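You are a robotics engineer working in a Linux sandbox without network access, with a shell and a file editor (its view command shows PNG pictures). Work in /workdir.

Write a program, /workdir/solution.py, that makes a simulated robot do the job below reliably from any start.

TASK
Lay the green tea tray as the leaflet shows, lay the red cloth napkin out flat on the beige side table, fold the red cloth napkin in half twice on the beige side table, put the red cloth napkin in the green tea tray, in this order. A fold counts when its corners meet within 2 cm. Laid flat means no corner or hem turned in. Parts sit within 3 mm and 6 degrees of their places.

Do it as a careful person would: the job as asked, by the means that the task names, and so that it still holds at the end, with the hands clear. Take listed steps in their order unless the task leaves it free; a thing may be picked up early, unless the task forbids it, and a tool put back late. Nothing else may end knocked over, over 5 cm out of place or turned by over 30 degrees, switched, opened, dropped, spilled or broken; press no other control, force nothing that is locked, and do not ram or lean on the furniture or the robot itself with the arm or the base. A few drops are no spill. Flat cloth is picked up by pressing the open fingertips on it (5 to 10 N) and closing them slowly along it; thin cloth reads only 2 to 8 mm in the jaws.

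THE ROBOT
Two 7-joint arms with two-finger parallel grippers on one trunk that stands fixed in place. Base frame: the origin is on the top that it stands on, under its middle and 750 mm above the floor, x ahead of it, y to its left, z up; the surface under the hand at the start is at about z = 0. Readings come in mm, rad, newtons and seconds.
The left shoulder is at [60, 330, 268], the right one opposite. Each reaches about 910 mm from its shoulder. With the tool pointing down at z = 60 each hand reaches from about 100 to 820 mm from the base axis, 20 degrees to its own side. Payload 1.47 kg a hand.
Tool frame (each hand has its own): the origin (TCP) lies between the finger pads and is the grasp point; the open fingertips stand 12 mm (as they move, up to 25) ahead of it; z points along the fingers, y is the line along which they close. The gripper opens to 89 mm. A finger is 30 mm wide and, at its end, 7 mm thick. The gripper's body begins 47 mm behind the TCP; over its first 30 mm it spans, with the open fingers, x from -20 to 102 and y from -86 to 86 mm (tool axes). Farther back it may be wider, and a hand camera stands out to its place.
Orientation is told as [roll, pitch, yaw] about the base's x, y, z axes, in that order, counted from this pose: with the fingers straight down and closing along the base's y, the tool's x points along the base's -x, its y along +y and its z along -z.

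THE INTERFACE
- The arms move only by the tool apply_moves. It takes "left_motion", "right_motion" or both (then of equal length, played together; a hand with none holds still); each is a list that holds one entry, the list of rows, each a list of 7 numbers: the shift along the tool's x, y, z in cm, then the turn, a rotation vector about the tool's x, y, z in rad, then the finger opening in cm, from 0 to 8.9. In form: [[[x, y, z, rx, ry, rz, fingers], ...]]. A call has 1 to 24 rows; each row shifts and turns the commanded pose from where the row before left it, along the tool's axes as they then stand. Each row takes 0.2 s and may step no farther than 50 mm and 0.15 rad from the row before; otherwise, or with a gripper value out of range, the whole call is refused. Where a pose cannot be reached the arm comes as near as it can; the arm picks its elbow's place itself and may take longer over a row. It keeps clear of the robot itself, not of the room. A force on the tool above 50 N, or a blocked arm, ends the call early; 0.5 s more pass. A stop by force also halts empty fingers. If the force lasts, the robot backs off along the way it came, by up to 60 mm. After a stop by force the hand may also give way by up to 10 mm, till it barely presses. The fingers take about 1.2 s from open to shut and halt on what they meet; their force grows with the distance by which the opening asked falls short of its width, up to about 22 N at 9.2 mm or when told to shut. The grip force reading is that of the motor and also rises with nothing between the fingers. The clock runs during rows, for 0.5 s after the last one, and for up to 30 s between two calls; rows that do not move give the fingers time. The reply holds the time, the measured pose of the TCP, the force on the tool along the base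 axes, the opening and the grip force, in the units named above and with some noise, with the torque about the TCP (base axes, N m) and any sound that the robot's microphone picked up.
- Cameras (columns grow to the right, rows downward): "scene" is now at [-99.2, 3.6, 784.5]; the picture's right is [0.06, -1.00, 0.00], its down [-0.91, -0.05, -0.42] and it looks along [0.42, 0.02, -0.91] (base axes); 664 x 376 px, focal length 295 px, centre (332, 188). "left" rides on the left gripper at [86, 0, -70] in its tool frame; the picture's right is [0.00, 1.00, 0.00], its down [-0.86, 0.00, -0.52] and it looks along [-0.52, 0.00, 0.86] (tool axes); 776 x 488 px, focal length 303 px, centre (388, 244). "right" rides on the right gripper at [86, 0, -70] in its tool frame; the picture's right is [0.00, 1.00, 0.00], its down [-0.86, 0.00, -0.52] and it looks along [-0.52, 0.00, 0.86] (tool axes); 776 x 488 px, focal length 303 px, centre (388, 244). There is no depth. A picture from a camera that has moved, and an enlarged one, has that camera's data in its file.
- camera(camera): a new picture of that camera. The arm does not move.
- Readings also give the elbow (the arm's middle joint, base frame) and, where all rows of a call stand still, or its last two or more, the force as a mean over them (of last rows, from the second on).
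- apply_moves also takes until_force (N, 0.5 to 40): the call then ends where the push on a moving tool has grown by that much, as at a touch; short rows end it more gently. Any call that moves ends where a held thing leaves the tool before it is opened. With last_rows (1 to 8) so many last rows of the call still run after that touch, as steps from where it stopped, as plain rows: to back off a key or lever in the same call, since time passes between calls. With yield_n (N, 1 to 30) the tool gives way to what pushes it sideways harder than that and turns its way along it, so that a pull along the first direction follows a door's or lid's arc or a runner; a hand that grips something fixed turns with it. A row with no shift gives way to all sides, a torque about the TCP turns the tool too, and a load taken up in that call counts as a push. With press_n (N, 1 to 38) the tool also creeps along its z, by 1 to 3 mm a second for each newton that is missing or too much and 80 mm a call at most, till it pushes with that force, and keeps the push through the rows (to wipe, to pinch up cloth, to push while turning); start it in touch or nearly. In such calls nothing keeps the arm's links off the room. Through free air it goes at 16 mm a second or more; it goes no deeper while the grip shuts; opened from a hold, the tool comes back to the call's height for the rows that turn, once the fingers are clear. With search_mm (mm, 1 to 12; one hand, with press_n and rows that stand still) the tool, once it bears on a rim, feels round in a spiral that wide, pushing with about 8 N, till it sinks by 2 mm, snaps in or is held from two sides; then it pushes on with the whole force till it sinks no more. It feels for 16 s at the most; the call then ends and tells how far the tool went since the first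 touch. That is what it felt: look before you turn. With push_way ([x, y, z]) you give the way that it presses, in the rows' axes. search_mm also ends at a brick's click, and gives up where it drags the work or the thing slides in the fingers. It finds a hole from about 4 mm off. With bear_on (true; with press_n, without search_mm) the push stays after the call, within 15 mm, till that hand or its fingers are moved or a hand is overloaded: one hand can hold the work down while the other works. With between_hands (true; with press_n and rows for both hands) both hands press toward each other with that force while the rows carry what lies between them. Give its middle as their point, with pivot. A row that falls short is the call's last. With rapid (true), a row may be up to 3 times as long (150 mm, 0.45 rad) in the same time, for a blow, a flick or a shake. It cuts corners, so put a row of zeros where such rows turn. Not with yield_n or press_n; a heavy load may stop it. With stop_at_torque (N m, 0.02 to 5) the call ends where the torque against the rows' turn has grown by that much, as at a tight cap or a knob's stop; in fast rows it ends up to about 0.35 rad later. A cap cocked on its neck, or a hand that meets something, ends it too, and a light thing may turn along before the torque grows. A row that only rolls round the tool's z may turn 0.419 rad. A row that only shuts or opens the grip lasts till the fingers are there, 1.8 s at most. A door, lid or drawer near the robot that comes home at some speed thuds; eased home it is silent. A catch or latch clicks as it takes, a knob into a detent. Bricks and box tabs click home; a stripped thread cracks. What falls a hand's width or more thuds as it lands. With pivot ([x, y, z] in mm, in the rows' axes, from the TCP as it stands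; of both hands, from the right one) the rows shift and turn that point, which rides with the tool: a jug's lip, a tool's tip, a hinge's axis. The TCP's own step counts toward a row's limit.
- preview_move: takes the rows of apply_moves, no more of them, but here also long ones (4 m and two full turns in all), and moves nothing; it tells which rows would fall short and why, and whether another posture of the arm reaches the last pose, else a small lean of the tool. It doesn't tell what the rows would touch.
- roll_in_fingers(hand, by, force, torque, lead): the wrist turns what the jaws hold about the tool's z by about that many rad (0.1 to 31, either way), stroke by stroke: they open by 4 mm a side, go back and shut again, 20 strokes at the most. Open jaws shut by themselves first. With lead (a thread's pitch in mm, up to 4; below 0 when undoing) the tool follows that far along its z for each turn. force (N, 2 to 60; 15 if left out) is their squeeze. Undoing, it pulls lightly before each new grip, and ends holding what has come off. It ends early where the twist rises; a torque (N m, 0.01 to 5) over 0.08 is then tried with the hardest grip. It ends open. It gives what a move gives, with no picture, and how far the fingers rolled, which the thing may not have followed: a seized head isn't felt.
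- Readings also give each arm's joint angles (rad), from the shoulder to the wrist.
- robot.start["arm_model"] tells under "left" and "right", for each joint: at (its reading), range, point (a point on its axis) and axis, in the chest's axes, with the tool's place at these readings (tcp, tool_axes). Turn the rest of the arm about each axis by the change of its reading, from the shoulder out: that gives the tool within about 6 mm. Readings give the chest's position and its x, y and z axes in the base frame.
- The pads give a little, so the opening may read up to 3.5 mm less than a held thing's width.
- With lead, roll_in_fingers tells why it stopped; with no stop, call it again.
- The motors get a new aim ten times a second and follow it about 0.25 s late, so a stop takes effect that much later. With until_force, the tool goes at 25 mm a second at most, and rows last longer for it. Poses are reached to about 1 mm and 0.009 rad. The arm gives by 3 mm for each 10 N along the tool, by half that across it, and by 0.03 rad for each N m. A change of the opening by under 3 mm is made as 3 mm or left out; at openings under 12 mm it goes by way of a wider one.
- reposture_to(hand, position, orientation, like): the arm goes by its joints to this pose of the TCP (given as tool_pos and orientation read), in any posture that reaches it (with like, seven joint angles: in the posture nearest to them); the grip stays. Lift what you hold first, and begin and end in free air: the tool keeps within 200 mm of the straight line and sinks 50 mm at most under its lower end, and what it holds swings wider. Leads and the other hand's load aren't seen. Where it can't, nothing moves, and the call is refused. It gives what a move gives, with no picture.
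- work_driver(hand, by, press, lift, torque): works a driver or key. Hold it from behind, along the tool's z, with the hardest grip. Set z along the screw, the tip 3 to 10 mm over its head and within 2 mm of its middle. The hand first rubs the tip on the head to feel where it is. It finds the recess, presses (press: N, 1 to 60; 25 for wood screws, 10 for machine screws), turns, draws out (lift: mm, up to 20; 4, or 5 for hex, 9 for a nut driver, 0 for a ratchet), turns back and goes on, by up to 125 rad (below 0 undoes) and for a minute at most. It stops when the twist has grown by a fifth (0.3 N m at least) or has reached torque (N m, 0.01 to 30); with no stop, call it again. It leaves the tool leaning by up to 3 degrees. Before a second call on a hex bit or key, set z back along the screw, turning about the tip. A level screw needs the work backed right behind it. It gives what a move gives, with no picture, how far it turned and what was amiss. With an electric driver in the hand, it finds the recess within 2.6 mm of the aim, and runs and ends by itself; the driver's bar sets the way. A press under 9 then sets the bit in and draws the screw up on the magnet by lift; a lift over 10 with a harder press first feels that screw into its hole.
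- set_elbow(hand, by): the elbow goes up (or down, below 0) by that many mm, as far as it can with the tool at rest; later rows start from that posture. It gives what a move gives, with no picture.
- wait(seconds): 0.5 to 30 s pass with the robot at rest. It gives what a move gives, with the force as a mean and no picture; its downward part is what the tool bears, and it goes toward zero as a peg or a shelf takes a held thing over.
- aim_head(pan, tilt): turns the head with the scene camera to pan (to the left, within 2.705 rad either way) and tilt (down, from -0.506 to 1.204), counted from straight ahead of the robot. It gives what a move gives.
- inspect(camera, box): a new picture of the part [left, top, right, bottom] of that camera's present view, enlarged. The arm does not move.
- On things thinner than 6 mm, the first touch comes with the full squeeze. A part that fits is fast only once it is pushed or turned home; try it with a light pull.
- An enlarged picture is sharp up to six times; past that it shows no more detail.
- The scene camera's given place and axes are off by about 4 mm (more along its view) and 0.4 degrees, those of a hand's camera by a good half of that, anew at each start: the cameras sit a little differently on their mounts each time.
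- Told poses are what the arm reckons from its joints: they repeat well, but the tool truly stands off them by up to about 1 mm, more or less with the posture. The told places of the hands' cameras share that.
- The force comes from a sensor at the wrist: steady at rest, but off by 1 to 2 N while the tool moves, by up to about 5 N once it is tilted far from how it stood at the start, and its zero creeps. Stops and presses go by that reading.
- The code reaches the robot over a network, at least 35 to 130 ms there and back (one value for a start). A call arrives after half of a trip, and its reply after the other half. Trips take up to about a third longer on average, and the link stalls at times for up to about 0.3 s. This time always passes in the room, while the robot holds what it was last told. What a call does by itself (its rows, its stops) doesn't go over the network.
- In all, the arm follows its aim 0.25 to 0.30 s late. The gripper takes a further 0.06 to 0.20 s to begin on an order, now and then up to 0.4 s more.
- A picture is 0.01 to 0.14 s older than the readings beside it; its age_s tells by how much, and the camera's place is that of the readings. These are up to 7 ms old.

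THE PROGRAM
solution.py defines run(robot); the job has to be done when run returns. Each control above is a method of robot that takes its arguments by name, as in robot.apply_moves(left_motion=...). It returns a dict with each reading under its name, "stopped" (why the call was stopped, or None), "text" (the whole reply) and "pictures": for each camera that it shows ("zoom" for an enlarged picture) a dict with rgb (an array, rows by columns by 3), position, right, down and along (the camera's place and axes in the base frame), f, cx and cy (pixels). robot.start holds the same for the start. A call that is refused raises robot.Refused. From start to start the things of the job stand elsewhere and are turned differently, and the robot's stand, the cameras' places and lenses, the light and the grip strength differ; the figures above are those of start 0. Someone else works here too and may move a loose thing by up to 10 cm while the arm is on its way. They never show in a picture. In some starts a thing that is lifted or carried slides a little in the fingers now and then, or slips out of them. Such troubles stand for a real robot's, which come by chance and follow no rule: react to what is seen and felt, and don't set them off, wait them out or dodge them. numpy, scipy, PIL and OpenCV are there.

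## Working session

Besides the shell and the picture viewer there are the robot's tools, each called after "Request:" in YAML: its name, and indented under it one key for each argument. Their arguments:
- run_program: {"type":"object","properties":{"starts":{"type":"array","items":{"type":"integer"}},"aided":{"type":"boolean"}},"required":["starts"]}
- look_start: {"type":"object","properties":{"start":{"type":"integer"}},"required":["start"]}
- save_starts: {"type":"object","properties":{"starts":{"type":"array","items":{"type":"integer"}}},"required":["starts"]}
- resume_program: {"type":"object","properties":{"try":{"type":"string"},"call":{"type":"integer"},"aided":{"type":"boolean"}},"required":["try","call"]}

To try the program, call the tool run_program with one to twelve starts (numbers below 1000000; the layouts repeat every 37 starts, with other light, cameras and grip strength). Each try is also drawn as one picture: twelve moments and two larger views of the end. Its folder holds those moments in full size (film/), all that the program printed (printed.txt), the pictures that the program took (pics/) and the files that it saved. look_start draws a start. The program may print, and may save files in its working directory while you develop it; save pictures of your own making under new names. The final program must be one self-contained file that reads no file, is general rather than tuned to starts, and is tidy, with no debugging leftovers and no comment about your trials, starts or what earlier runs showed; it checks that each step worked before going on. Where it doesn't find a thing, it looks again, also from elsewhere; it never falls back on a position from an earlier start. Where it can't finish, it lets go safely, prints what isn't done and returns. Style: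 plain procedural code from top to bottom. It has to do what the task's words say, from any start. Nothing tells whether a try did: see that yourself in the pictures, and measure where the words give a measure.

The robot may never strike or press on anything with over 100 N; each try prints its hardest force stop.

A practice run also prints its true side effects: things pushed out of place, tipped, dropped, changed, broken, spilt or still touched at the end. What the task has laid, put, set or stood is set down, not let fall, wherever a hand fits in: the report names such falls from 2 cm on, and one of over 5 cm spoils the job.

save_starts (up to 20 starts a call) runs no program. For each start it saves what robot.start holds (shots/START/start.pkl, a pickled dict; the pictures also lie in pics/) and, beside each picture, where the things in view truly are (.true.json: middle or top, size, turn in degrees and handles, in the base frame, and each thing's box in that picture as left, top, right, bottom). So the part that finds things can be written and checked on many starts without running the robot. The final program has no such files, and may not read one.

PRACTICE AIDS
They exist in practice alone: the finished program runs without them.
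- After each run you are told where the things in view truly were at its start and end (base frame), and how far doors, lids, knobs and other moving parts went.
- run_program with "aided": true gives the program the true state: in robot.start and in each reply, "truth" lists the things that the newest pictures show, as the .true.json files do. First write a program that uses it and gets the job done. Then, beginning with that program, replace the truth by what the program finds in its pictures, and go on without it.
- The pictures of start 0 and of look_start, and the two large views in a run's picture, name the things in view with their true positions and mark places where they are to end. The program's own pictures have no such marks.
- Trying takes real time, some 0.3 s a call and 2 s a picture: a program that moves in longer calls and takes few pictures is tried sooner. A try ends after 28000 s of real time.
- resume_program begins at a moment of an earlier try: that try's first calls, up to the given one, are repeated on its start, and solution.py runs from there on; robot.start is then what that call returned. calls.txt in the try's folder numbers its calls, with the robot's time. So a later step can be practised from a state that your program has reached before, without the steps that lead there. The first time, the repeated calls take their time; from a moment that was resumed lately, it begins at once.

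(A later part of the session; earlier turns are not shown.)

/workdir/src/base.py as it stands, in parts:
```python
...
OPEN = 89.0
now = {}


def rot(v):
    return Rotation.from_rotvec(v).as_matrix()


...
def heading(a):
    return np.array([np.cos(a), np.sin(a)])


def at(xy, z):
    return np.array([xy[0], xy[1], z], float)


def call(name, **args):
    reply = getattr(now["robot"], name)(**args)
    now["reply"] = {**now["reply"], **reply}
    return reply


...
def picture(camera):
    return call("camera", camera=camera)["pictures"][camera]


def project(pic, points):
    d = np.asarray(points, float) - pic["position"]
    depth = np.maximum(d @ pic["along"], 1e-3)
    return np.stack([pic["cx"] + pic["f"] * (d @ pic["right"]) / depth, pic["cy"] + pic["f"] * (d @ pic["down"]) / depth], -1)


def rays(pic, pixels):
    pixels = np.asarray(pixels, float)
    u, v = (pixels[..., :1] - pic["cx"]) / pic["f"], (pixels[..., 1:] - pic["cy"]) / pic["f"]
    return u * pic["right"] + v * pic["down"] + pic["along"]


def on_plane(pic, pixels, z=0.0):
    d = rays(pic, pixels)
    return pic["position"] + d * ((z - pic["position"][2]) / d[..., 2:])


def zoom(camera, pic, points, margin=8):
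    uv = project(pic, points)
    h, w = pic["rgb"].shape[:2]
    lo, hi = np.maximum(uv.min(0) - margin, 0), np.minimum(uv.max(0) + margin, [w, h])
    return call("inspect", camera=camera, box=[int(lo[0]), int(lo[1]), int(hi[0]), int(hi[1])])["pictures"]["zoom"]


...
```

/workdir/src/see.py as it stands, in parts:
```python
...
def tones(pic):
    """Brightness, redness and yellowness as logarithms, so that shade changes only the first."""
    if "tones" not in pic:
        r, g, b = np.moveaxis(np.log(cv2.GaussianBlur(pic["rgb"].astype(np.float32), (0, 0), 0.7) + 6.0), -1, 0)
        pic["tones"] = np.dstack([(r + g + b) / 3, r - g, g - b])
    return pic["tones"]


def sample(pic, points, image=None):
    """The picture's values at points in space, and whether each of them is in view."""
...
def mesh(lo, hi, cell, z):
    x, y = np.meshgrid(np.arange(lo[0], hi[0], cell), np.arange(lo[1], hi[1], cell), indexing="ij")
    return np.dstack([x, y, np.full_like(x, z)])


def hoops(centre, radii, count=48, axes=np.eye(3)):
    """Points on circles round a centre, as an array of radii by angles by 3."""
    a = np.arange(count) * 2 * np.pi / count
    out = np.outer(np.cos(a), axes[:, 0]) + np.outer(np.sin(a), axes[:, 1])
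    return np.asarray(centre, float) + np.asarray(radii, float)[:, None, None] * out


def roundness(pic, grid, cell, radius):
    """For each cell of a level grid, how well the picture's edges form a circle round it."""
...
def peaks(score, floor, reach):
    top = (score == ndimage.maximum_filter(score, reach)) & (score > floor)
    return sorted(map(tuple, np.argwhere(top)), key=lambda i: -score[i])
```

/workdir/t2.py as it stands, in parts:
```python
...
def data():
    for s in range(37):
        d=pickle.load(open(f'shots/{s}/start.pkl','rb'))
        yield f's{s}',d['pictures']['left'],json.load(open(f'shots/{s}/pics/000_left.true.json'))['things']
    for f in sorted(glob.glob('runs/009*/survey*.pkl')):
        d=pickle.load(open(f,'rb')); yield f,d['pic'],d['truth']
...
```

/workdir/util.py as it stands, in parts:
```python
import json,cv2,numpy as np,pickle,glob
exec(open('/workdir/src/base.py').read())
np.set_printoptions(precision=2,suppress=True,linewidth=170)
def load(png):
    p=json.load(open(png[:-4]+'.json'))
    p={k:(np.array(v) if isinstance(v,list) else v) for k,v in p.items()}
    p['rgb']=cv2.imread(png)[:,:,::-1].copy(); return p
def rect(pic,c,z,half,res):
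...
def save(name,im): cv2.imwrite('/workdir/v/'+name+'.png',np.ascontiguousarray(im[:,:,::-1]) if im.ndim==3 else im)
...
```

View /workdir/v/a.png

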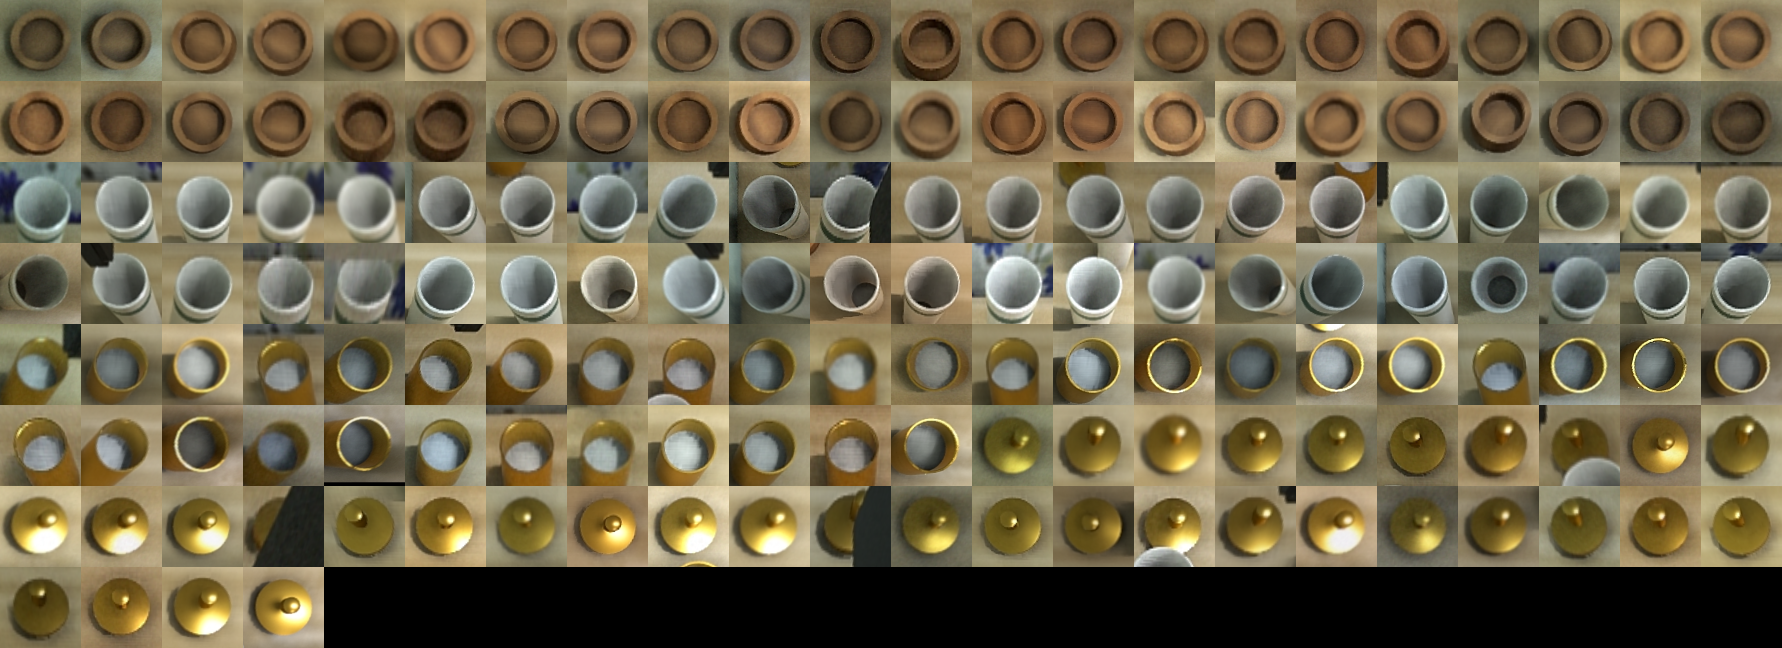

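```bash
cd /workdir; cat >> src/see.py <<'E'

def wood_tone(pic):
    """Redness and yellowness of the table in this camera; all other colours are judged against it."""
    t = tones(pic)[::4, ::4].reshape(-1, 3)
    known = now["wood"].get(pic["camera"])
    centre, spread = (np.array([0.08, 0.26]), 0.14) if known is None else (known, 0.06)
    for _ in range(4):
        near = (abs(t[:, 1:] - centre) < [0.8 * spread, spread]).all(1) & (t[:, 0] > 4.2) & (t[:, 0] < 5.45)
        if near.mean() < 0.1:
            break
        centre, spread = np.median(t[near, 1:], 0), 0.08
        now["wood"][pic["camera"]] = centre
    return centre


def tints(pic):
    """Brightness, and redness and yellowness beyond those of the table."""
    if "tints" not in pic:
        pic["tints"] = (tones(pic) - [0.0, *wood_tone(pic)]).astype(np.float32)
    return pic["tints"]


def rim_edges(pic, centre, axes, rims, window):
    """Rays to the strongest edges near a thing's rims, with each rim's radius and height."""
    if "soft" not in pic:
        pic["soft"] = cv2.GaussianBlur(pic["rgb"].astype(np.float32), (0, 0), 0.7)
    offsets = np.linspace(-2 * window, 2 * window, 41)
    found = []
    for radius, height in rims:
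        points = hoops(centre + axes[:, 2] * height, radius + offsets, 72, axes)
        values, seen = sample(pic, points, pic["soft"])
        slope = np.linalg.norm(np.gradient(values, offsets, axis=0), axis=-1)
        slope = ndimage.gaussian_filter1d(slope, 0.25 / (offsets[1] - offsets[0]), axis=0)
        crest = (slope > np.roll(slope, 1, 0)) & (slope >= np.roll(slope, -1, 0))
        crest[[0, -1]] = False
        merit = slope * crest * np.exp(-0.5 * (offsets / window) ** 2)[:, None]
        best, angle = merit.argmax(0), np.arange(72)
        good = seen.all(0) & (merit[best, angle] > 4)
        found += [(*p, radius, height) for p in project(pic, points[best, angle][good])]
    return np.array(found).reshape(-1, 4)


def rim_misfit(pic, edges, centre, axes):
    d = rays(pic, edges[:, :2]) @ axes
    origin = (pic["position"] - centre) @ axes
    hit = origin[:2] + d[:, :2] * ((edges[:, 3] - origin[2]) / d[:, 2])[:, None]
    return np.linalg.norm(hit, axis=1) - edges[:, 2]


def fit_rims(pic, rims, centre, axes=np.eye(3), loose=False):
    """Foot and axes of a round thing, and the share of its rims that was seen. Only a loose thing may rise or tilt."""
    def placed(q):
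        return (centre + q[:3], rot([q[3], q[4], 0.0]) @ axes) if loose else (centre + [q[0], q[1], 0.0], axes)

    def misfit(q, edges):
        return rim_misfit(pic, edges, *placed(q))

    q = np.zeros(5 if loose else 2)
    for window in (1.8, 1.2, 0.8, 0.8):
        edges = rim_edges(pic, *placed(q), rims, window)
        if len(edges) < 15:
            return centre, axes, 0.0
        q = least_squares(misfit, q, args=(edges,), loss="cauchy", f_scale=0.3, x_scale=[1, 1, 1, 0.03, 0.03][:len(q)]).x
    return *placed(q), (abs(misfit(q, edges)) < 0.5).sum() / (72 * len(rims))


def looks_like(pic, kind, foot):
    """Whether the colours on a round shape are those of this kind of part."""
    top = foot + [0, 0, PARTS[kind]["rims"][0][1]]
    (_, red, yellow), (_, rim_red, rim_yellow) = (np.median(sample(pic, hoops(top, radii), tints(pic))[0].reshape(-1, 3), 0) for radii in ([5, 9, 13], [25, 26]))
    if kind == "holder":
        return 0.11 < red < 0.35 and -0.03 < yellow < 0.3 and 0.1 < rim_red < 0.3
    if kind == "lid":
        return yellow > 0.38 and red < 0.3
    if kind == "pot":
        return red < 0.0 and yellow < 0.0 and rim_yellow > 0.03
    return red < -0.02 and yellow < -0.04 and -0.22 < rim_red < -0.02 and rim_yellow < -0.05


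def find_parts(pic, kinds, lo, hi, z=0.0):
    """The upright parts whose feet are at height z within an area, best first."""
    found = []
    for kind in kinds:
        rims = PARTS[kind]["rims"]
        grid = mesh(np.asarray(lo) - 36, np.asarray(hi) + 36, 1.5, z + rims[0][1])
        score = np.mean([roundness(pic, grid, 1.5, r) for r, _ in rims], 0)
        for cell in peaks(score, 0.45, 21)[:12]:
            foot = at(grid[cell], z)
            if looks_like(pic, kind, foot):
                found.append({"kind": kind, "foot": fit_rims(pic, rims, foot)[0], "score": score[cell]})
    return distinct(found)


def distinct(found):
    kept = []
    for part in sorted(found, key=lambda p: -p["score"]):
        if all(np.linalg.norm(part["foot"] - other["foot"]) > 40 for other in kept):
            kept.append(part)
    return kept

E
python3 - <<'E'
s=open('/workdir/src/base.py').read()
s=s.replace('''now = {}
''','''PARTS = {
    "pot": {"rims": ((27.0, 48.0), (24.5, 48.0)), "height": 48.0, "width": 54.0, "tips": 20.0},
    "lid": {"rims": ((28.0, 9.0),), "height": 30.0, "width": 16.0, "tips": 16.0},
    "holder": {"rims": ((30.0, 15.0), (22.5, 15.0)), "height": 15.0, "width": 60.0, "tips": 3.0},
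    "beaker": {"rims": ((27.7, 76.0), (25.5, 76.0)), "height": 76.0, "width": 55.0, "tips": 50.0},
}
RING = ((36.5, 0.0), (34.0, 0.0))
RING_PITCH = 78.0
TRAY_FLOOR = 4.0
now = {"wood": {}, "mount": {}}
''')
open('/workdir/src/base.py','w').write(s)
s=open('/workdir/util.py').read()
s=s.replace("np.set_print","exec(open('/workdir/src/see.py').read())\nnp.set_print",1).replace("p['rgb']=cv2","p['camera']=png;p['rgb']=cv2")
open('/workdir/util.py','w').write(s)
E
cat > t3.py <<'E'
from util import *
from t2 import data,kind
import time
E={k:[] for k in PARTS}
for name,pic,T in data():
    pic['camera']=name
    tb=[t for t in T if 'table' in t['name']][0]['top']
    t0=time.time()
    F=find_parts(pic,PARTS,(150,tb[1]-100),(tb[0]+390,tb[1]+590))
    dt=time.time()-t0
    msg=''
    for t in T:
        k=kind(t['name'])
        if k in PARTS:
            c=np.array(t['centre'][:2])
            m=[f for f in F if f['kind']==k and np.linalg.norm(f['foot'][:2]-c)<15]
            if m: E[k].append([*(m[0]['foot'][:2]-c),m[0]['score']]); m[0]['ok']=1
            elif 'box' in t and sample(pic,hoops(at(c,PARTS[k]['rims'][0][1]),[30]))[1].all(): msg+=f" miss {k} {t['box']}"
    for f in F:
        if 'ok' not in f: msg+=f" FALSE {f['kind']} {f['foot']} {f['score']:.2f}"
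    if msg: print(name,round(dt,2),wood_tone(pic),msg)
for k in E: print(k,len(E[k]),np.mean(E[k],0),np.std(E[k],0),np.min(E[k],0))
d='runs/007_start1/pics/'
for f,k,c in [('006','holder',(496,270)),('007','beaker',(585,268)),('008','pot',(442,153)),('009','lid',(617,171))]:
    p=load(d+f+'_zoom.png'); now['wood'][p['camera']]=np.array([.1,.3])
    F=find_parts(p,[k],np.array(c)-10,np.array(c)+10)[0]
    rr=np.arange(18,33,.1); v,_=sample(p,hoops(F['foot']+[0,0,PARTS[k]['rims'][0][1]],rr,120),p['rgb'].astype('f'))
    g=np.median(np.linalg.norm(np.gradient(v,rr,axis=0),axis=-1),1)
    print(k,F,[(round(rr[i[0]],1),int(g[i])) for i in peaks(g,10,5)], fit_rims(p,PARTS[k]['rims'],F['foot'],loose=True))
E
python3 t3.py
```

```text
s13 0.34 [0.09 0.26]  miss lid [249, 378, 264, 398]
s20 0.38 [0.02 0.16]  miss lid [276, 336, 300, 365] FALSE lid [648.65 380.19   0.  ] 0.46
s25 0.37 [0.07 0.2 ]  miss beaker [269, 311, 284, 344]
s26 0.41 [0.13 0.24]  FALSE beaker [737.67 447.66   0.  ] 0.46
runs/009_start2/survey0.pkl 0.38 [0.1  0.25]  FALSE beaker [397.46 159.28   0.  ] 0.65
pot 46 [-0.44  0.02  0.87] [2.68 2.4  0.05] [-7.28 -5.98  0.62]
lid 45 [-0.29  0.36  0.91] [2.64 2.3  0.06] [-5.21 -4.86  0.63]
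holder 92 [-0.84  0.13  0.82] [2.76 2.28 0.06] [-11.23  -5.56   0.45]
beaker 89 [0.83 0.17 0.83] [3.17 2.42 0.09] [-8.72 -8.06  0.45]
holder {'kind': 'holder', 'foot': array([497.  , 271.85,   0.  ]), 'score': np.float32(0.85960805)} [(np.float64(22.4), 46), (np.float64(21.6), 17), (np.float64(30.7), 17), (np.float64(18.0), 11)] (array([497.51, 273.15,  -0.88]), array([[ 1.  , -0.  , -0.  ],
       [-0.  ,  1.  , -0.06],
       [ 0.  ,  0.06,  1.  ]]), np.float64(0.6180555555555556))
beaker {'kind': 'beaker', 'foot': array([585.74, 270.15,   0.  ]), 'score': np.float32(0.8429369)} [(np.float64(27.9), 126), (np.float64(25.4), 34)] (array([582.86, 269.3 ,   2.13]), array([[ 1.  , -0.  ,  0.01],
       [-0.  ,  1.  ,  0.  ],
       [-0.01, -0.  ,  1.  ]]), np.float64(0.7083333333333334))
pot {'kind': 'pot', 'foot': array([442.84, 156.15,   0.  ]), 'score': np.float32(0.8528489)} [(np.float64(25.1), 623), (np.float64(26.9), 424), (np.float64(24.4), 149), (np.float64(18.0), 11)] (array([443.55, 155.65,  -0.06]), array([[ 1.  ,  0.  , -0.02],
       [ 0.  ,  1.  ,  0.01],
       [ 0.02, -0.01,  1.  ]]), np.float64(0.8541666666666666))
lid {'kind': 'lid', 'foot': array([618.21, 173.95,   0.  ]), 'score': np.float32(0.93471366)} [(np.float64(28.0), 269), (np.float64(28.9), 11), (np.float64(29.3), 10)] (array([618.22, 173.95,  -0.52]), array([[ 1.  ,  0.  , -0.03],
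       [ 0.  ,  1.  ,  0.01],
       [ 0.03, -0.01,  1.  ]]), np.float64(0.9166666666666666))
```

```bash
cd /workdir; python3 - <<'E'
s=open('/workdir/src/see.py').read()
old=s[s.index("def find_parts"):]
new='''def find_parts(pic, kinds, lo, hi, z=0.0):
    """The upright parts whose feet are at height z within an area, best first."""
    found = []
    for kind in kinds:
        rims = PARTS[kind]["rims"]
        grid = mesh(np.asarray(lo) - 36, np.asarray(hi) + 36, 1.5, z + rims[0][1])
        score = np.mean([roundness(pic, grid, 1.5, r) for r, _ in rims], 0)
        found += [(score[c], kind, grid[c]) for c in peaks(score, 0.5, 21)[:12] if looks_like(pic, kind, at(grid[c], z))]
    parts, sights = [], []
    for score, kind, top in sorted(found, key=lambda f: -f[0]):
        if all(np.linalg.norm(on_plane(pic, pixel, top[2]) - top) > 25 for pixel in sights):
            sights.append(project(pic, top))
            parts.append({"kind": kind, "foot": fit_rims(pic, PARTS[kind]["rims"], at(top, z))[0], "score": score})
    return parts


def disc(radius):
    n = int(radius)
    return (np.hypot(*np.mgrid[-n:n + 1, -n:n + 1]) <= radius + 0.3).astype(np.uint8)


def blobs(mask):
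    """The connected patches of a mask, largest first."""
    labels, count = ndimage.label(mask)
    sizes = np.bincount(labels.ravel(), minlength=count + 1)[1:]
    return [labels == i + 1 for i in np.argsort(-sizes)[:6]]


def table_and_tray(pic):
    """From a wide view: the table's least and greatest x and y, and about where the tray is (None if unseen)."""
    grid = mesh((-200, -900), (1000, 950), 5.0, 0.0)
    values, seen = sample(pic, grid, tints(pic))
    red, yellow = values[..., 1], values[..., 2]
    wood = seen & (abs(red) < 0.06) & (yellow > -0.085) & (yellow < 0.2)
    top = blobs(cv2.morphologyEx(wood.astype(np.uint8), cv2.MORPH_OPEN, disc(3)))
    if not top:
        return None, None
    lo, hi = np.percentile(grid[top[0]][:, :2], [0.2, 99.8], axis=0)
    green = seen & (red < -0.2) & (yellow > -0.55) & (yellow < 0.0) & (grid[..., 0] < hi[0] - 40) & (grid[..., 1] < hi[1] - 40)
    trays = [b for b in blobs(cv2.morphologyEx(green.astype(np.uint8), cv2.MORPH_OPEN, disc(10))) if 800 < b.sum() < 5000]
    return (lo, hi), (np.percentile(grid[trays[0]][:, :2], [1, 99], axis=0).mean(0) if trays else None)


def ring_feet(row):
    """The three rings' middles, right to left, for a row given as x, y and the way that the tray's far end points."""
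    return [at(row[:2] + k * RING_PITCH * heading(row[2] + np.pi / 2), TRAY_FLOOR) for k in (-1, 0, 1)]


def find_rings(pic, near):
    """The row of three gold rings within 250 mm of a point, or None."""
    grid = mesh(near - 250, near + 250, 1.5, TRAY_FLOOR)
    score = roundness(pic, grid, 1.5, 35.3)
    spots = [grid[c][:2] for c in peaks(score, 0.55, 21)[:8]]
    for middle in spots:
        for left in spots:
            if abs(np.linalg.norm(left - middle) - RING_PITCH) < 4 and left[1] > middle[1]:
                if any(np.linalg.norm(2 * middle - left - right) < 5 for right in spots):
                    return np.array([*middle, np.arctan2(*(left - middle)[::-1]) - np.pi / 2])
    return None


def remounted(pic, mount):
    """The picture with its camera shifted and turned, in its own axes, by a small correction."""
    axes = np.column_stack([pic["right"], pic["down"], pic["along"]])
    right, down, along = (axes @ rot(mount[3:])).T
    return {**pic, "position": pic["position"] + axes @ mount[:3], "right": right, "down": down, "along": along}


def calibrate(views, rows):
    """The camera's correction and the row of rings that make several views of the rings agree."""
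    def misfit(q):
        feet = ring_feet(q[6:])
        errors = [rim_misfit(remounted(pic, q[:6]), e, feet[k], np.eye(3)) for pic, k, e in edges]
        return np.concatenate(errors + [q[:6] / [30, 30, 30, 0.05, 0.05, 0.05]])

    edges = []
    for pic, row in zip(views, rows):
        for k, foot in enumerate(ring_feet(row)):
            foot = fit_rims(pic, RING, foot)[0]
            edges.append((pic, k, rim_edges(pic, foot, np.eye(3), RING, 0.8)))
    scale = [1, 1, 1, 0.005, 0.005, 0.005, 1, 1, 0.01]
    q = least_squares(misfit, np.r_[np.zeros(6), np.mean(rows, 0)], x_scale=scale).x
    q = least_squares(misfit, q, loss="cauchy", f_scale=0.4, x_scale=scale).x
    return q[:6], q[6:], np.median(abs(misfit(q)))

'''
open('/workdir/src/see.py','w').write(s.replace(old,new))
E
cat > t4.py <<'E'
from util import *
E=[]
for s in range(37):
    d=pickle.load(open(f'shots/{s}/start.pkl','rb')); pic=d['pictures']['scene']; pic['camera']=s
    T=json.load(open(f'shots/{s}/pics/000_scene.true.json'))['things']
    tb=np.array([t for t in T if 'table' in t['name']][0]['top'][:2])
    (lo,hi),tr=table_and_tray(pic)
    E.append([*(lo-tb+[390,590]),*(hi-tb-[390,590]),*(tr-tb-[25,-330] if tr is not None else [999,999])])
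print(np.round(np.array(E)).astype(int).T)
for r in sorted(glob.glob('runs/009*')):
    D=[pickle.load(open(r+f'/ring{i}.pkl','rb')) for i in (0,1)]
    tr=np.array([t for t in D[0]['truth'] if t['name']=='tea tray'][0]['top'][:2])
    V=[dict(d['pic'],camera=r) for d in D]
    rows=[find_rings(v,tr) for v in V]
    m,row,e=calibrate(V,rows)
    print(r,[x[:2]-tr for x in rows],m[:3],np.degrees(m[3:]),row[:2]-tr,np.degrees(row[2]).round(2),e.round(2))
    v=remounted(V[1],m); F=[fit_rims(v,RING,f)[0] for f in ring_feet(row)]
    rr=np.arange(30,40,.1); x,_=sample(v,hoops(F[1],rr,120),v['rgb'].astype('f'))
    g=np.median(np.linalg.norm(np.gradient(x,rr,axis=0),axis=-1),1)
    print('   ',np.linalg.norm(np.diff(F,axis=0),axis=1),[(float(round(rr[i[0]],1)),int(g[i])) for i in peaks(g,10,9)])
E
python3 t4.py
```

```text
[[  -2  -12  -27   -2  -17   -2   -7  -12  -12   -7  -42 -107  -12   -7   -7  -12  -12  603 -122  -17  -17  -12   -2   -7  -12   -7  698   -7  -12   -7  -17  188   -2
   -27   -2  -12  -12]
 [   4  389  404  311  244    9  244  349  233  296  374 -406  309  134  394  299  384 -231 -206  194  144   -6   -6  214  394  250 1351  199    4  384  394  589  384
   394    9  389    9]
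 [   8   -7    3    8   -2   13   18   -2    3   18   13  308   -2   -2   23   13    3  308  258    3   23   -2   23   18    3   13  258   10    8    3   13  308   23
     3    8    3    3]
 [  -6   -1   14   -1  -11   -6    4   -6   -1   -1 -186 -706    4  -11   19    4   -1  204  459   -6   -1   -6    4   -6    9    4  459   -1   -1   -1    9  259   -1
     9   -1   -1   -6]
 [ -32  -52  -40  -24  -37  -32  -32  -37  -40  -30  -34  999  -44  -42  -24  -37  -40  999  -67  -44  -32  -44  -30  -32  -40  -34  -44  -37  -40  -20  -24  999  -22
   -40  -17  -34  -40]
 [  -8   -4    6   -4   -7   -8   -8  -11   -6  -14  -14  999    2   -4   -1   -4  -11  999   39  -11  -11   -8  -14  -13   -4   -1   14   -7   -6  -10   -8  999  -16
    -8   -4  -11    2]]Traceback (most recent call last):
  File "/workdir/t4.py", line 15, in <module>
    m,row,e=calibrate(V,rows)
            ~~~~~~~~~^^^^^^^^
  File "<string>", line 207, in calibrate
  File "<string>", line 175, in ring_feet
TypeError: 'NoneType' object is not subscriptable
```

```bash
cd /workdir; python3 - <<'E'
s=open('/workdir/src/see.py').read()
a=s.index("def wood_tone"); b=s.index("def tints")
s=s[:a]+'''def wood_tone(pic):
    """Redness and yellowness of the table in this camera; all other colours are judged against it."""
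    values, seen = sample(pic, mesh((100, -250), (650, 480), 8.0, 0.0))
    known = now["wood"].get(pic["camera"])
    centre, spread = (np.array([0.08, 0.28]), np.array([0.17, 0.18])) if known is None else (known, np.array([0.05, 0.07]))
    for _ in range(4):
        near = seen & (abs(values[..., 1:] - centre) < spread).all(-1) & (values[..., 0] > 4.2) & (values[..., 0] < 5.45)
        if near.sum() < 400:
            break
        centre, spread = np.median(values[near][:, 1:], 0), np.array([0.06, 0.08])
        now["wood"][pic["camera"]] = centre
    return centre


'''+s[b:]
open('/workdir/src/see.py','w').write(s)
E
cat > t5.py <<'E'
from util import *
out=[]
for s in range(0,37):
    d=pickle.load(open(f'shots/{s}/start.pkl','rb')); pic=d['pictures']['scene']; pic['camera']=s
    if s not in (1,2,10,11,17,18,26,31): continue
    g=mesh((-200, -900), (1000, 950), 5.0, 0.0)
    v,seen=sample(pic,g,tints(pic))
    rgb,_=sample(pic,g,pic['rgb'])
    print(s,wood_tone(pic))
    red,yellow=v[...,1],v[...,2]
    wood = seen & (abs(red) < 0.06) & (yellow > -0.085) & (yellow < 0.2)
    out+=[rgb[::-1,::-1],np.dstack([np.clip(128+red*600,0,255),np.clip(128+yellow*500,0,255),wood*255]).astype('uint8')[::-1,::-1]]
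save('a',grid(out,4))
E
python3 t5.py; python3 - <<'E'
import os; os.chdir('/workdir')
from util import *
for r in sorted(glob.glob('runs/009*')):
  for i in (0,1):
    d=pickle.load(open(r+f'/ring{i}.pkl','rb'))
    tr=np.array([t for t in d['truth'] if t['name']=='tea tray'][0]['top'][:2])
    g = mesh(tr - 250, tr + 250, 1.5, TRAY_FLOOR); sc=roundness(d['pic'],g,1.5,35.3)
    print(r,i,[(g[c][:2]-tr,sc[c].round(2)) for c in peaks(sc,.3,21)[:4]])
E
```

```text
1 [0.06 0.24]
2 [0.14 0.27]
10 [0.11 0.3 ]
11 [0.16 0.36]
17 [0.17 0.34]
18 [0.23 0.3 ]
26 [0.15 0.29]
31 [0.2  0.36]
runs/009_start0 0 [(array([108.5,  83. ]), np.float32(0.93)), (array([105.5,  -1. ]), np.float32(0.91)), (array([105.5, -77.5]), np.float32(0.9))]
runs/009_start0 1 [(array([108.5,  80. ]), np.float32(0.91)), (array([107. , -77.5]), np.float32(0.9)), (array([107.,   2.]), np.float32(0.89)), (array([-128.5,  -89.5]), np.float32(0.34))]
runs/009_start13 0 [(array([111.5,  81.5]), np.float32(0.94)), (array([110. ,   3.5]), np.float32(0.92)), (array([111.5, -77.5]), np.float32(0.91)), (array([236.,  -4.]), np.float32(0.31))]
runs/009_start13 1 [(array([108.5,  80. ]), np.float32(0.93)), (array([110.,  -1.]), np.float32(0.89)), (array([110. , -80.5]), np.float32(0.89)), (array([ -49. , -176.5]), np.float32(0.31))]
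runs/009_start18 0 [(array([108.5,  78.5]), np.float32(0.92)), (array([107.,   2.]), np.float32(0.88)), (array([110., -79.]), np.float32(0.88)), (array([ 134. , -176.5]), np.float32(0.33))]
runs/009_start18 1 [(array([105.5,   0.5]), np.float32(0.88)), (array([107. , -80.5]), np.float32(0.88)), (array([107.,  77.]), np.float32(0.7)), (array([ 120.5, -179.5]), np.float32(0.32))]
runs/009_start2 0 [(array([104. ,  78.5]), np.float32(0.92)), (array([105.5,   2. ]), np.float32(0.88)), (array([108.5, -79. ]), np.float32(0.87)), (array([ 225.5, -214. ]), np.float32(0.32))]
runs/009_start2 1 [(array([107., -76.]), np.float32(0.89)), (array([105.5,   0.5]), np.float32(0.89)), (array([107.,  77.]), np.float32(0.69)), (array([ -5.5, -89.5]), np.float32(0.36))]
runs/009_start25 0 [(array([107.,  80.]), np.float32(0.93)), (array([110.,  -1.]), np.float32(0.91)), (array([110. , -80.5]), np.float32(0.9)), (array([233. , 120.5]), np.float32(0.32))]
runs/009_start25 1 [(array([108.5,  77. ]), np.float32(0.91)), (array([107., -82.]), np.float32(0.89)), (array([108.5,  -1. ]), np.float32(0.87)), (array([  33.5, -175. ]), np.float32(0.32))]
runs/009_start5 0 [(array([111.5,  78.5]), np.float32(0.94)), (array([111.5,   0.5]), np.float32(0.91)), (array([113., -79.]), np.float32(0.89))]
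runs/009_start5 1 [(array([110. ,  75.5]), np.float32(0.92)), (array([111.5, -80.5]), np.float32(0.87)), (array([108.5,  -4. ]), np.float32(0.86)), (array([ 225.5, -209.5]), np.float32(0.32))]
```

View /workdir/v/a.png

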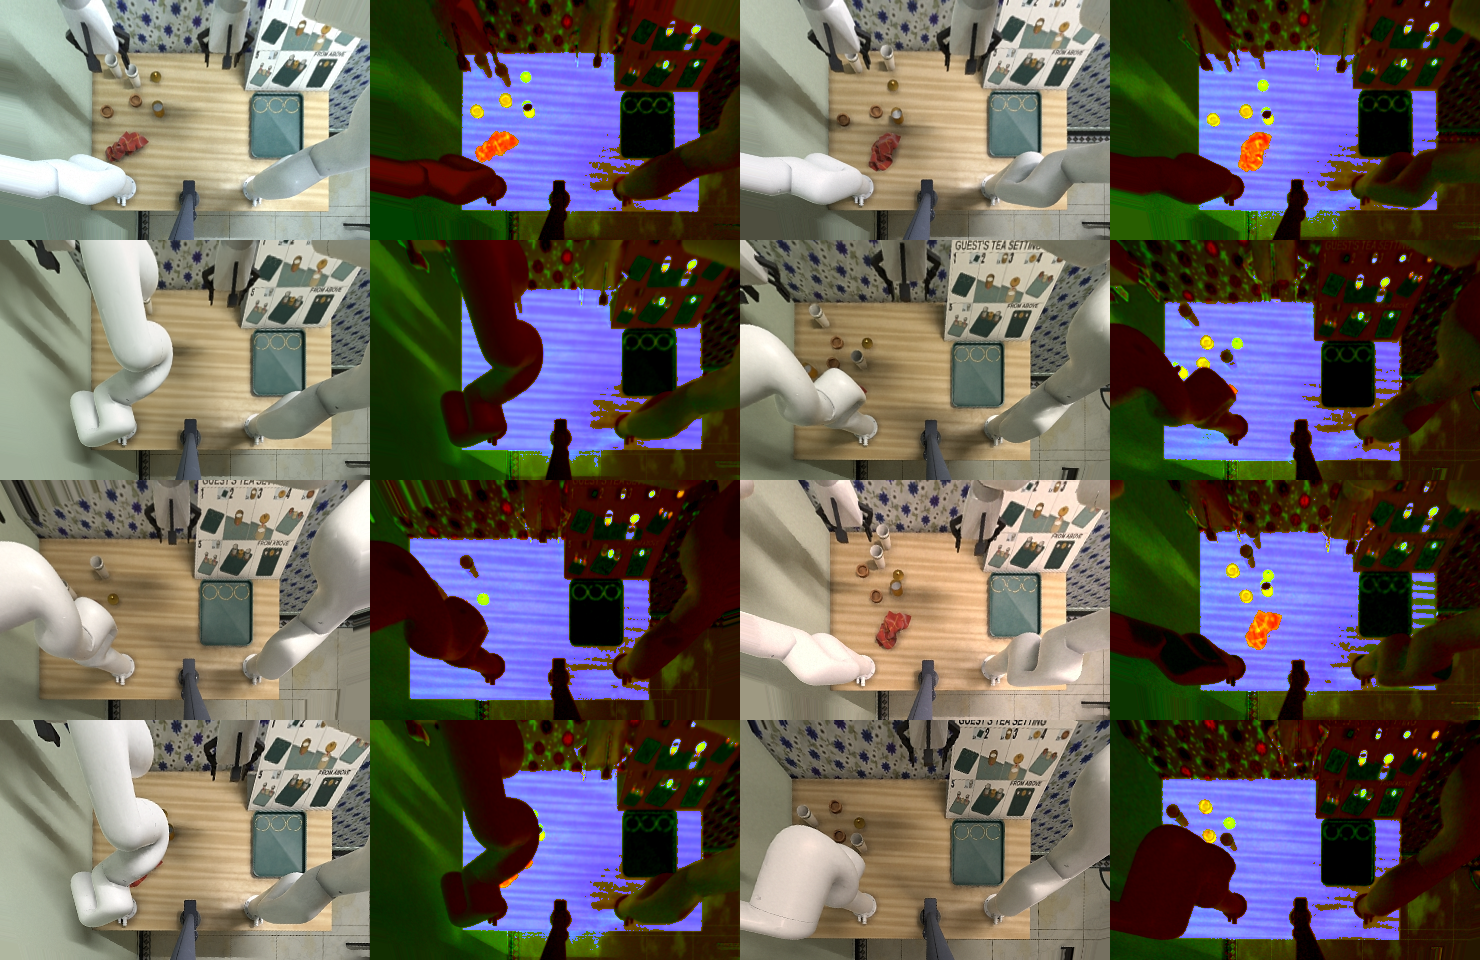

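```bash
cd /workdir; python3 - <<'E'
s=open('src/see.py').read()
s=s.replace("spots = [grid[c][:2] for c in peaks(score, 0.55, 21)[:8]]","spots = [fit_rims(pic, RING, grid[c])[0][:2] for c in peaks(score, 0.55, 21)[:8]]")
s=s.replace("- RING_PITCH) < 4 and","- RING_PITCH) < 6 and").replace("left - right) < 5 for","left - right) < 8 for")
open('src/see.py','w').write(s)
s=open('src/base.py').read()
s=s.replace('''    return call("camera", camera=camera)["pictures"][camera]
''','''    return as_mounted(camera, call("camera", camera=camera)["pictures"][camera])


def as_mounted(camera, pic):
    return remounted({**pic, "camera": camera}, now["mount"].get(camera, np.zeros(6)))
''')
s=s.replace('''    return call("inspect", camera=camera, box=[int(lo[0]), int(lo[1]), int(hi[0]), int(hi[1])])["pictures"]["zoom"]''','''    return as_mounted(camera, call("inspect", camera=camera, box=[int(v) for v in (*lo, *hi)])["pictures"]["zoom"])''')
open('src/base.py','w').write(s)
E
python3 t4.py; for s in $(seq 0 36); do python3 -c "
import pickle;d=pickle.load(open('shots/$s/start.pkl','rb'))
for h in ('left','right'):
  j=d[h+'_joint angles']
  if abs(j[2])>.7 or abs(j[4])>.5: print($s,h,j,d[h+'_elbow'])"; done
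```

```text
[[  -2  -12  -27   -2  -17   -2   -7  -12  -12   -7  -37  -12  -12   -7   -7  -12  -12   -7  -12  -17  -12  -12   -2   -7  -12   -7  -32   -7  -12   -7  -17   -2   -2
   -22   -2   -7  -12]
 [   4  394  404  394  244  364  244  349  259  299  384   14  309  159  399  304  389  254  399  194  189   -6   -6  229  394  249  384  199    4  389  394  269  384
   394    9  389    9]
 [   8   -7    3    8   -7   13   18   -2    3   18   13   -2   -2   -2   23   13    3   13   -2    3   23   -2   23   18    3   13    3    8    8    3   13   13   23
     3    8    3    3]
 [  -6   -1   14   -1  -11   -6    4   -6   -1   -1 -186  -16    4  -11   15    4   -1    9    9   -6   -1   -6   -1   -6    9    4 -187   -1   -1   -1    9  -11   -1
     9   -1   -1   -6]
 [ -32  -52  -37  -20  -24  -32  -32  -37  -40  -27  -34  -44  -44  -42  -24  -37  -40  -34  -39  -44  -32  -44  -30  -32  -40  -34  -22  -37  -40  -17  -24  -10  -22
   -40  -17  -34  -40]
 [  -8   -4    6   -4   -8   -8   -8  -11   -6  -14  -14   -8    2   -4   -1   -4  -11   -1    4  -11  -11   -8  -14  -11   -4   -1  -16   -7   -6   -9   -8   -8  -16
    -8   -4  -11    2]]
runs/009_start0 [array([107.04,   0.56]), array([107.59,   1.52])] [-0.53 -1.76  5.02] [-0.25  0.2   0.14] [107.46   1.16] -0.09 0.22
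    [78.38 78.25] [(36.1, 62), (34.0, 60)]
runs/009_start13 [array([110.46,   3.29]), array([108.52,  -0.59])] [ 0.12 -4.51 -2.06] [-0.18 -0.1  -0.03] [106.42   3.47] -0.11 0.26
    [78.17 78.29] [(34.0, 83), (36.1, 82)]
runs/009_start18 [array([106.65,   2.25]), array([107.27,   0.12])] [-2.72  0.72 -1.01] [ 0.17 -0.01  0.13] [104.79   0.54] -0.18 0.27
    [78.13 78.33] [(36.1, 91), (34.0, 90)]
runs/009_start2 [array([105.93,   2.43]), array([106.92,   0.16])] [0.31 2.03 1.59] [ 0.28 -0.32 -0.02] [105.68  -0.96] -0.16 0.25
    [78.18 78.63] [(36.3, 122), (34.1, 119)]
runs/009_start25 [array([109.98,  -0.91]), array([106.61,  -0.87])] [-5.64 -3.79 -0.94] [-0.17  1.73  0.02] [106.45   2.95] 0.95 0.28
    [78.21 78.18] [(36.2, 45), (33.9, 43)]
runs/009_start5 [array([111.93,   0.45]), array([108.02,  -2.25])] [-2.88 -6.12 -3.72] [-0.29  0.85  0.25] [106.77   3.11] 0.32 0.26
    [78.01 78.07] [(36.2, 57), (34.0, 55)]
10 left [1.314, 1.143, -2.159, 1.918, 0.932, 1.909, 2.292] [167.0, 94.9, 416.1]
15 left [-1.15, -0.18, 0.817, 1.857, 0.133, 1.407, 2.777] [87.9, 299.2, 563.2]
18 right [1.456, -0.351, -0.92, 2.189, -0.3, 1.189, -2.461] [93.1, -405.0, 554.0]
22 left [-1.124, -0.485, 0.798, 2.019, 0.346, 1.482, 2.721] [49.0, 219.9, 543.9]
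26 left [1.319, 1.089, -2.143, 1.855, 0.908, 1.908, 2.344] [164.1, 102.0, 428.9]
28 left [-1.485, -0.372, 1.138, 2.133, 0.361, 1.196, 2.628] [100.1, 241.3, 549.1]
36 left [1.316, 1.11, -1.927, 1.972, 1.005, 1.684, 2.368] [171.0, 96.0, 415.0]
```

```bash
cd /workdir; sed -i 's/RING = ((36.5, 0.0), (34.0, 0.0))/RING = ((36.1, 0.0), (33.9, 0.0))/' src/base.py; cat > t6.py <<'E'
from util import *
for r in sorted(glob.glob('runs/009*')):
    D=[pickle.load(open(r+f'/ring{i}.pkl','rb')) for i in (0,1)]
    tr=np.array([t for t in D[0]['truth'] if t['name']=='tea tray'][0]['top'][:2])
    V=[dict(d['pic'],camera=r) for d in D]
    rows=[find_rings(v,tr) for v in V]
    edges=[]
    for pic,row in zip(V,rows):
        for k,foot in enumerate(ring_feet(row)):
            foot=fit_rims(pic,RING,foot)[0]; edges.append((pic,k,rim_edges(pic,foot,np.eye(3),RING,.8)))
    for mode in ('plain','k1','k1f'):
        def mis(q):
            feet=ring_feet(q[6:9]); o=[]
            for pic,k,e in edges:
                e=e.copy(); c=np.array([pic['cx'],pic['cy']]); n=(e[:,:2]-c)/pic['f']
                e[:,:2]=c+pic['f']*n*(1+q[9]*(mode!='plain')*(n**2).sum(1,keepdims=True)+q[10]*(mode=='k1f'))
                e[:,2]+=q[11]*np.sign(e[:,2]-35)
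                o.append(rim_misfit(remounted(pic,q[:6]),e,feet[k],np.eye(3)))
            return np.concatenate(o+[q[:6]/[30,30,30,.05,.05,.05],q[9:]*.01])
        q=least_squares(mis,np.r_[np.zeros(6),np.mean(rows,0),0,0,0],x_scale=[1,1,1,.005,.005,.005,1,1,.01,.01,.01,1],loss='soft_l1',f_scale=.3).x
        print(r[-7:],mode,V[0]['f'],q[:3],np.degrees(q[3:6]),q[6:8]-tr,np.degrees(q[8]).round(2),(q[9:]*100),np.sqrt(np.median(mis(q)**2)).round(3))
E
python3 t6.py
```

```text
_start0 plain 302.7 [-2.58 -0.46  2.82] [-0.02  0.66  0.41] [107.26   1.03] -0.55 [ -0.     0.   -15.99] 0.453
_start0 k1 302.7 [-1.12 -3.42  5.19] [-0.72  0.54  0.31] [107.94   1.66] -0.33 [ 3.97  0.   -8.95] 0.316
_start0 k1f 302.7 [-1.19 -3.5   6.51] [-0.72  0.54  0.34] [107.84   1.62] -0.35 [ 4.45  0.53 -8.63] 0.298
start13 plain 302.7 [-0.36 -3.71 -0.77] [-0.3  -0.06 -0.06] [106.64   1.91] 0.13 [ 0.    0.   -4.54] 0.173
start13 k1 302.7 [-0.82 -2.83 -1.63] [-0.08 -0.04 -0.03] [106.4    1.69] 0.07 [-1.27  0.   -5.  ] 0.196
start13 k1f 302.7 [-1.13 -2.44  2.57] [ 0.09 -0.09  0.09] [105.91   1.57] -0.07 [-0.29  2.01 -3.79] 0.187
start18 plain 302.7 [-3.35 -1.25 -1.24] [0.14 0.41 0.4 ] [104.81   2.48] -0.69 [  0.    0.  -32.5] 0.446
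start18 k1 302.7 [-4.04  0.95 -3.02] [0.66 0.43 0.4 ] [104.25   2.32] -0.75 [ -2.98   0.   -29.89] 0.416
start18 k1f 302.7 [-4.11  1.04 -2.27] [0.69 0.43 0.43] [104.17   2.31] -0.77 [ -2.88   0.34 -29.81] 0.413
_start2 plain 302.7 [-0.49  0.07  3.26] [-0.05  0.21 -0.  ] [106.56  -0.44] 0.16 [ 0.    0.   -2.24] 0.096
_start2 k1 302.7 [-0.52  0.19  3.14] [-0.02  0.21 -0.  ] [106.53  -0.45] 0.15 [-0.22  0.   -2.25] 0.099
_start2 k1f 302.7 [-0.14 -0.04  1.66] [-0.09  0.14  0.06] [106.71  -0.5 ] 0.06 [-0.33 -0.69 -2.28] 0.087
start25 plain 302.7 [-2.57 -1.83  0.71] [-0.34  0.84 -0.05] [108.95   0.22] 0.87 [  0.     0.   -20.69] 0.541
start25 k1 302.7 [-3.22 -0.71 -0.25] [-0.08  0.89 -0.03] [108.66  -0.01] 0.83 [ -1.57   0.   -18.83] 0.53
start25 k1f 302.7 [-3.05 -0.71 -1.97] [-0.09  0.87 -0.03] [108.79  -0.01] 0.81 [ -2.05  -0.69 -19.1 ] 0.496
_start5 plain 302.7 [-4.91 -7.43 -1.84] [-0.46  1.39  0.4 ] [106.29   3.38] -0.23 [ -0.     0.   -24.66] 0.513
_start5 k1 302.7 [-5.53 -6.68 -2.72] [-0.27  1.47  0.41] [106.09   3.25] -0.26 [ -1.83   0.   -22.98] 0.479
_start5 k1f 302.7 [-5.25 -7.   -6.12] [-0.36  1.42  0.51] [106.31   3.33] -0.35 [ -2.4   -1.47 -21.13] 0.477
```

```bash
cd /workdir; python3 - <<'E'
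s=open('src/see.py').read()
a=s.index("def rim_edges"); b=s.index("def looks_like")
s=s[:a]+'''def rim_profiles(pic, centre, axes, rims):
    """Along short spokes across a thing's rims: the points, and how clear an edge lies at each (0 to 1)."""
    if "soft" not in pic:
        pic["soft"] = cv2.GaussianBlur(pic["rgb"].astype(np.float32), (0, 0), 0.7)
    points = np.hstack([hoops(centre + axes[:, 2] * height, radius + SPOKE, 72, axes) for radius, height in rims])
    values, seen = sample(pic, points, pic["soft"])
    slope = ndimage.gaussian_filter1d(np.linalg.norm(np.gradient(values, SPOKE, axis=0), axis=-1), 1.5, axis=0)
    crest = (slope == ndimage.maximum_filter1d(slope, 7, axis=0)) & seen.all(0)
    crest[[0, -1]] = False
    return points, crest * slope ** 2 / (slope ** 2 + 10.0 ** 2 + 0.1 * slope.max(0) ** 2)


def rim_edges(pic, centre, axes, rims, window):
    """Pixels of the edges close to a thing's rims, each with its rim's radius and height."""
    points, clear = rim_profiles(pic, centre, axes, rims)
    merit = clear * np.exp(-0.5 * (SPOKE / window) ** 2)[:, None]
    best, spoke = merit.argmax(0), np.arange(merit.shape[1])
    return np.hstack([project(pic, points[best, spoke]), np.repeat(rims, 72, axis=0)])[merit[best, spoke] > 0.1]


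def rim_misfit(pic, edges, centre, axes):
    d = rays(pic, edges[:, :2]) @ axes
    origin = (pic["position"] - centre) @ axes
    hit = origin[:2] + d[:, :2] * ((edges[:, 3] - origin[2]) / d[:, 2])[:, None]
    return np.linalg.norm(hit, axis=1) - edges[:, 2]


def fit_rims(pic, rims, centre, axes=np.eye(3)):
    """The foot of a round thing that is within 4 mm of centre, and the share of its rims that was seen."""
    _, clear = rim_profiles(pic, centre, axes, rims)
    clear = ndimage.gaussian_filter1d(clear, 3.0, axis=0)
    shifts = mesh((-4, -4), (4.1, 4.1), 0.25, 0.0).reshape(-1, 3)
    along = shifts @ np.tile(hoops(np.zeros(3), [1.0], 72)[0], (len(rims), 1)).T
    index = np.rint(np.interp(along, SPOKE, np.arange(len(SPOKE)))).astype(int)
    centre = centre + axes @ shifts[clear[index, np.arange(clear.shape[1])].sum(1).argmax()]
    edges = rim_edges(pic, centre, axes, rims, 0.6)
    if len(edges) < 15:
        return centre, 0.0
    fit = least_squares(lambda q: rim_misfit(pic, edges, centre + axes[:, :2] @ q, axes), np.zeros(2), loss="cauchy", f_scale=0.3)
    return centre + axes[:, :2] @ fit.x, (abs(fit.fun) < 0.45).sum() / clear.shape[1]


'''+s[b:]
a=s.index("def calibrate")
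s=s[:a]+'''def calibrate(views, rows):
    """The camera's correction and the row of rings that make several views of the rings agree, and the misfit."""
    def misfit(q, edges):
        feet = ring_feet(q[6:])
        errors = [rim_misfit(remounted(pic, q[:6]), e, feet[k], np.eye(3)) for pic, k, e in edges]
        return np.concatenate(errors + [q[:6] / [5, 5, 5, 0.008, 0.008, 0.008]])

    q = np.r_[np.zeros(6), np.mean(rows, 0)]
    for _ in range(3):
        edges = []
        for pic, row in zip(views, rows):
            seen = remounted(pic, q[:6])
            edges += [(pic, k, rim_edges(seen, fit_rims(seen, RING, foot)[0], np.eye(3), RING, 0.6)) for k, foot in enumerate(ring_feet(row))]
        q = least_squares(misfit, q, args=(edges,), loss="soft_l1", f_scale=0.3, x_scale=[1, 1, 1, 0.005, 0.005, 0.005, 1, 1, 0.01]).x
        rows = [q[6:]] * len(views)
    return q[:6], q[6:], np.median(abs(misfit(q, edges)))

'''
open('src/see.py','w').write(s)
s=open('src/base.py').read()
s=s.replace("TRAY_FLOOR =","SPOKE = np.linspace(-6.0, 6.0, 97)\nTRAY_FLOOR =")
open('src/base.py','w').write(s)
E
sed -i 's/,edges.append/;edges.append/; s/RING,.8)))/RING,.6)))/' t6.py; python3 t6.py; python3 t4.py | tail -12
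```

```text
_start0 plain 302.7 [-2.99  0.61  3.85] [0.26 0.68 0.23] [106.88   0.74] 0.17 [  0.     0.   -12.29] 0.387
_start0 k1 302.7 [-2.02 -1.91  5.63] [-0.33  0.63  0.19] [107.48   1.24] 0.28 [ 3.45  0.   -9.82] 0.325
_start0 k1f 302.7 [-2.05 -1.88  5.97] [-0.32  0.63  0.2 ] [107.44   1.22] 0.27 [ 3.53  0.14 -9.65] 0.32
start13 plain 302.7 [ 0.54 -3.15  0.25] [-0.36 -0.27  0.21] [107.14   0.91] -0.27 [0.   0.   2.71] 0.127
start13 k1 302.7 [ 0.71 -3.47  0.56] [-0.44 -0.28  0.18] [107.22   1.01] -0.23 [0.55 0.   2.75] 0.126
start13 k1f 302.7 [ 0.71 -3.51 -2.55] [-0.47 -0.22  0.  ] [107.4    1.17] -0.04 [-0.43 -1.25  2.74] 0.111
start18 plain 302.7 [-0.22  0.13 -0.02] [0.02 0.08 0.27] [107.47  -0.15] -0.19 [-0.    0.    5.74] 0.111
start18 k1 302.7 [-0.3   0.34 -0.21] [0.07 0.09 0.27] [107.43  -0.17] -0.19 [-0.38  0.    5.68] 0.105
start18 k1f 302.7 [-0.26  0.16 -1.45] [0.01 0.13 0.18] [107.56  -0.11] -0.09 [-0.46 -0.57  5.62] 0.105
_start2 plain 302.7 [-0.45 -0.1   3.27] [-0.09  0.21  0.  ] [106.6   -0.41] 0.16 [ 0.    0.   -2.83] 0.1
_start2 k1 302.7 [-0.48  0.    3.17] [-0.07  0.21  0.01] [106.58  -0.43] 0.15 [-0.18  0.   -2.83] 0.097
_start2 k1f 302.7 [-0.12 -0.21  1.75] [-0.13  0.15  0.06] [106.75  -0.47] 0.07 [-0.26 -0.67 -2.82] 0.093
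start25 plain 302.7 [ 0.13 -0.63  0.62] [-0.04  0.16  0.09] [107.1   -0.31] -0.07 [ 0.    0.   21.42] 0.134
start25 k1 302.7 [ 0.18 -0.74  0.71] [-0.07  0.16  0.09] [107.12  -0.29] -0.07 [ 0.17  0.   21.45] 0.135
start25 k1f 302.7 [ 0.43 -0.9  -2.11] [-0.13  0.13  0.11] [107.32  -0.25] -0.1 [-0.46 -1.17 21.22] 0.146
_start5 plain 302.7 [-0.56 -3.23 -1.74] [-0.33  0.28 -0.16] [107.92  -0.04] 0.47 [0.   0.   8.83] 0.129
_start5 k1 302.7 [-0.32 -3.64 -1.37] [-0.43  0.26 -0.16] [108.02   0.06] 0.47 [0.68 0.   8.87] 0.129
_start5 k1f 302.7 [ 0.19 -3.73 -4.3 ] [-0.47  0.14 -0.03] [108.22   0.01] 0.31 [-0.22 -1.17  8.81] 0.121
runs/009_start0 [array([106.62,   0.16]), array([108.97,  -0.28])] [ 0.24 -0.49  5.67] [ 0.01 -0.   -0.  ] [107.47   0.86] -0.04 0.14
    [77.93 77.99] [(36.1, 61), (33.9, 59)]
runs/009_start13 [array([108.76,   1.32]), array([108.52,  -0.63])] [-0.03 -3.14  0.23] [-0.35 -0.1  -0.04] [107.1    1.09] 0.03 0.12
    [77.9  77.91] [(36.0, 83), (33.9, 82)]
runs/009_start18 [array([107.12,  -0.29]), array([107.28,   0.12])] [-0.46  0.16 -0.01] [0.02 0.17 0.09] [107.48  -0.05] 0.01 0.12
    [77.99 77.97] [(36.0, 94), (33.9, 91)]
runs/009_start2 [array([105.79,   0.09]), array([106.66,  -0.04])] [-0.46  0.12  3.26] [-0.03  0.18  0.08] [106.53  -0.46] 0.05 0.11
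    [77.93 78.01] [(33.9, 128), (36.0, 118)]
runs/009_start25 [array([107.06,  -1.25]), array([106.58,  -0.82])] [-0.17 -0.23  0.51] [0.05 0.19 0.08] [106.96  -0.39] -0.07 0.2
    [77.94 77.95] [(36.1, 45), (33.9, 43)]
runs/009_start5 [array([109.76,  -1.25]), array([108.26,  -2.6 ])] [-0.23 -3.12 -1.78] [-0.31  0.15  0.06] [107.9   -0.21] 0.21 0.14
    [77.91 77.88] [(36.0, 58), (33.9, 56)]
```

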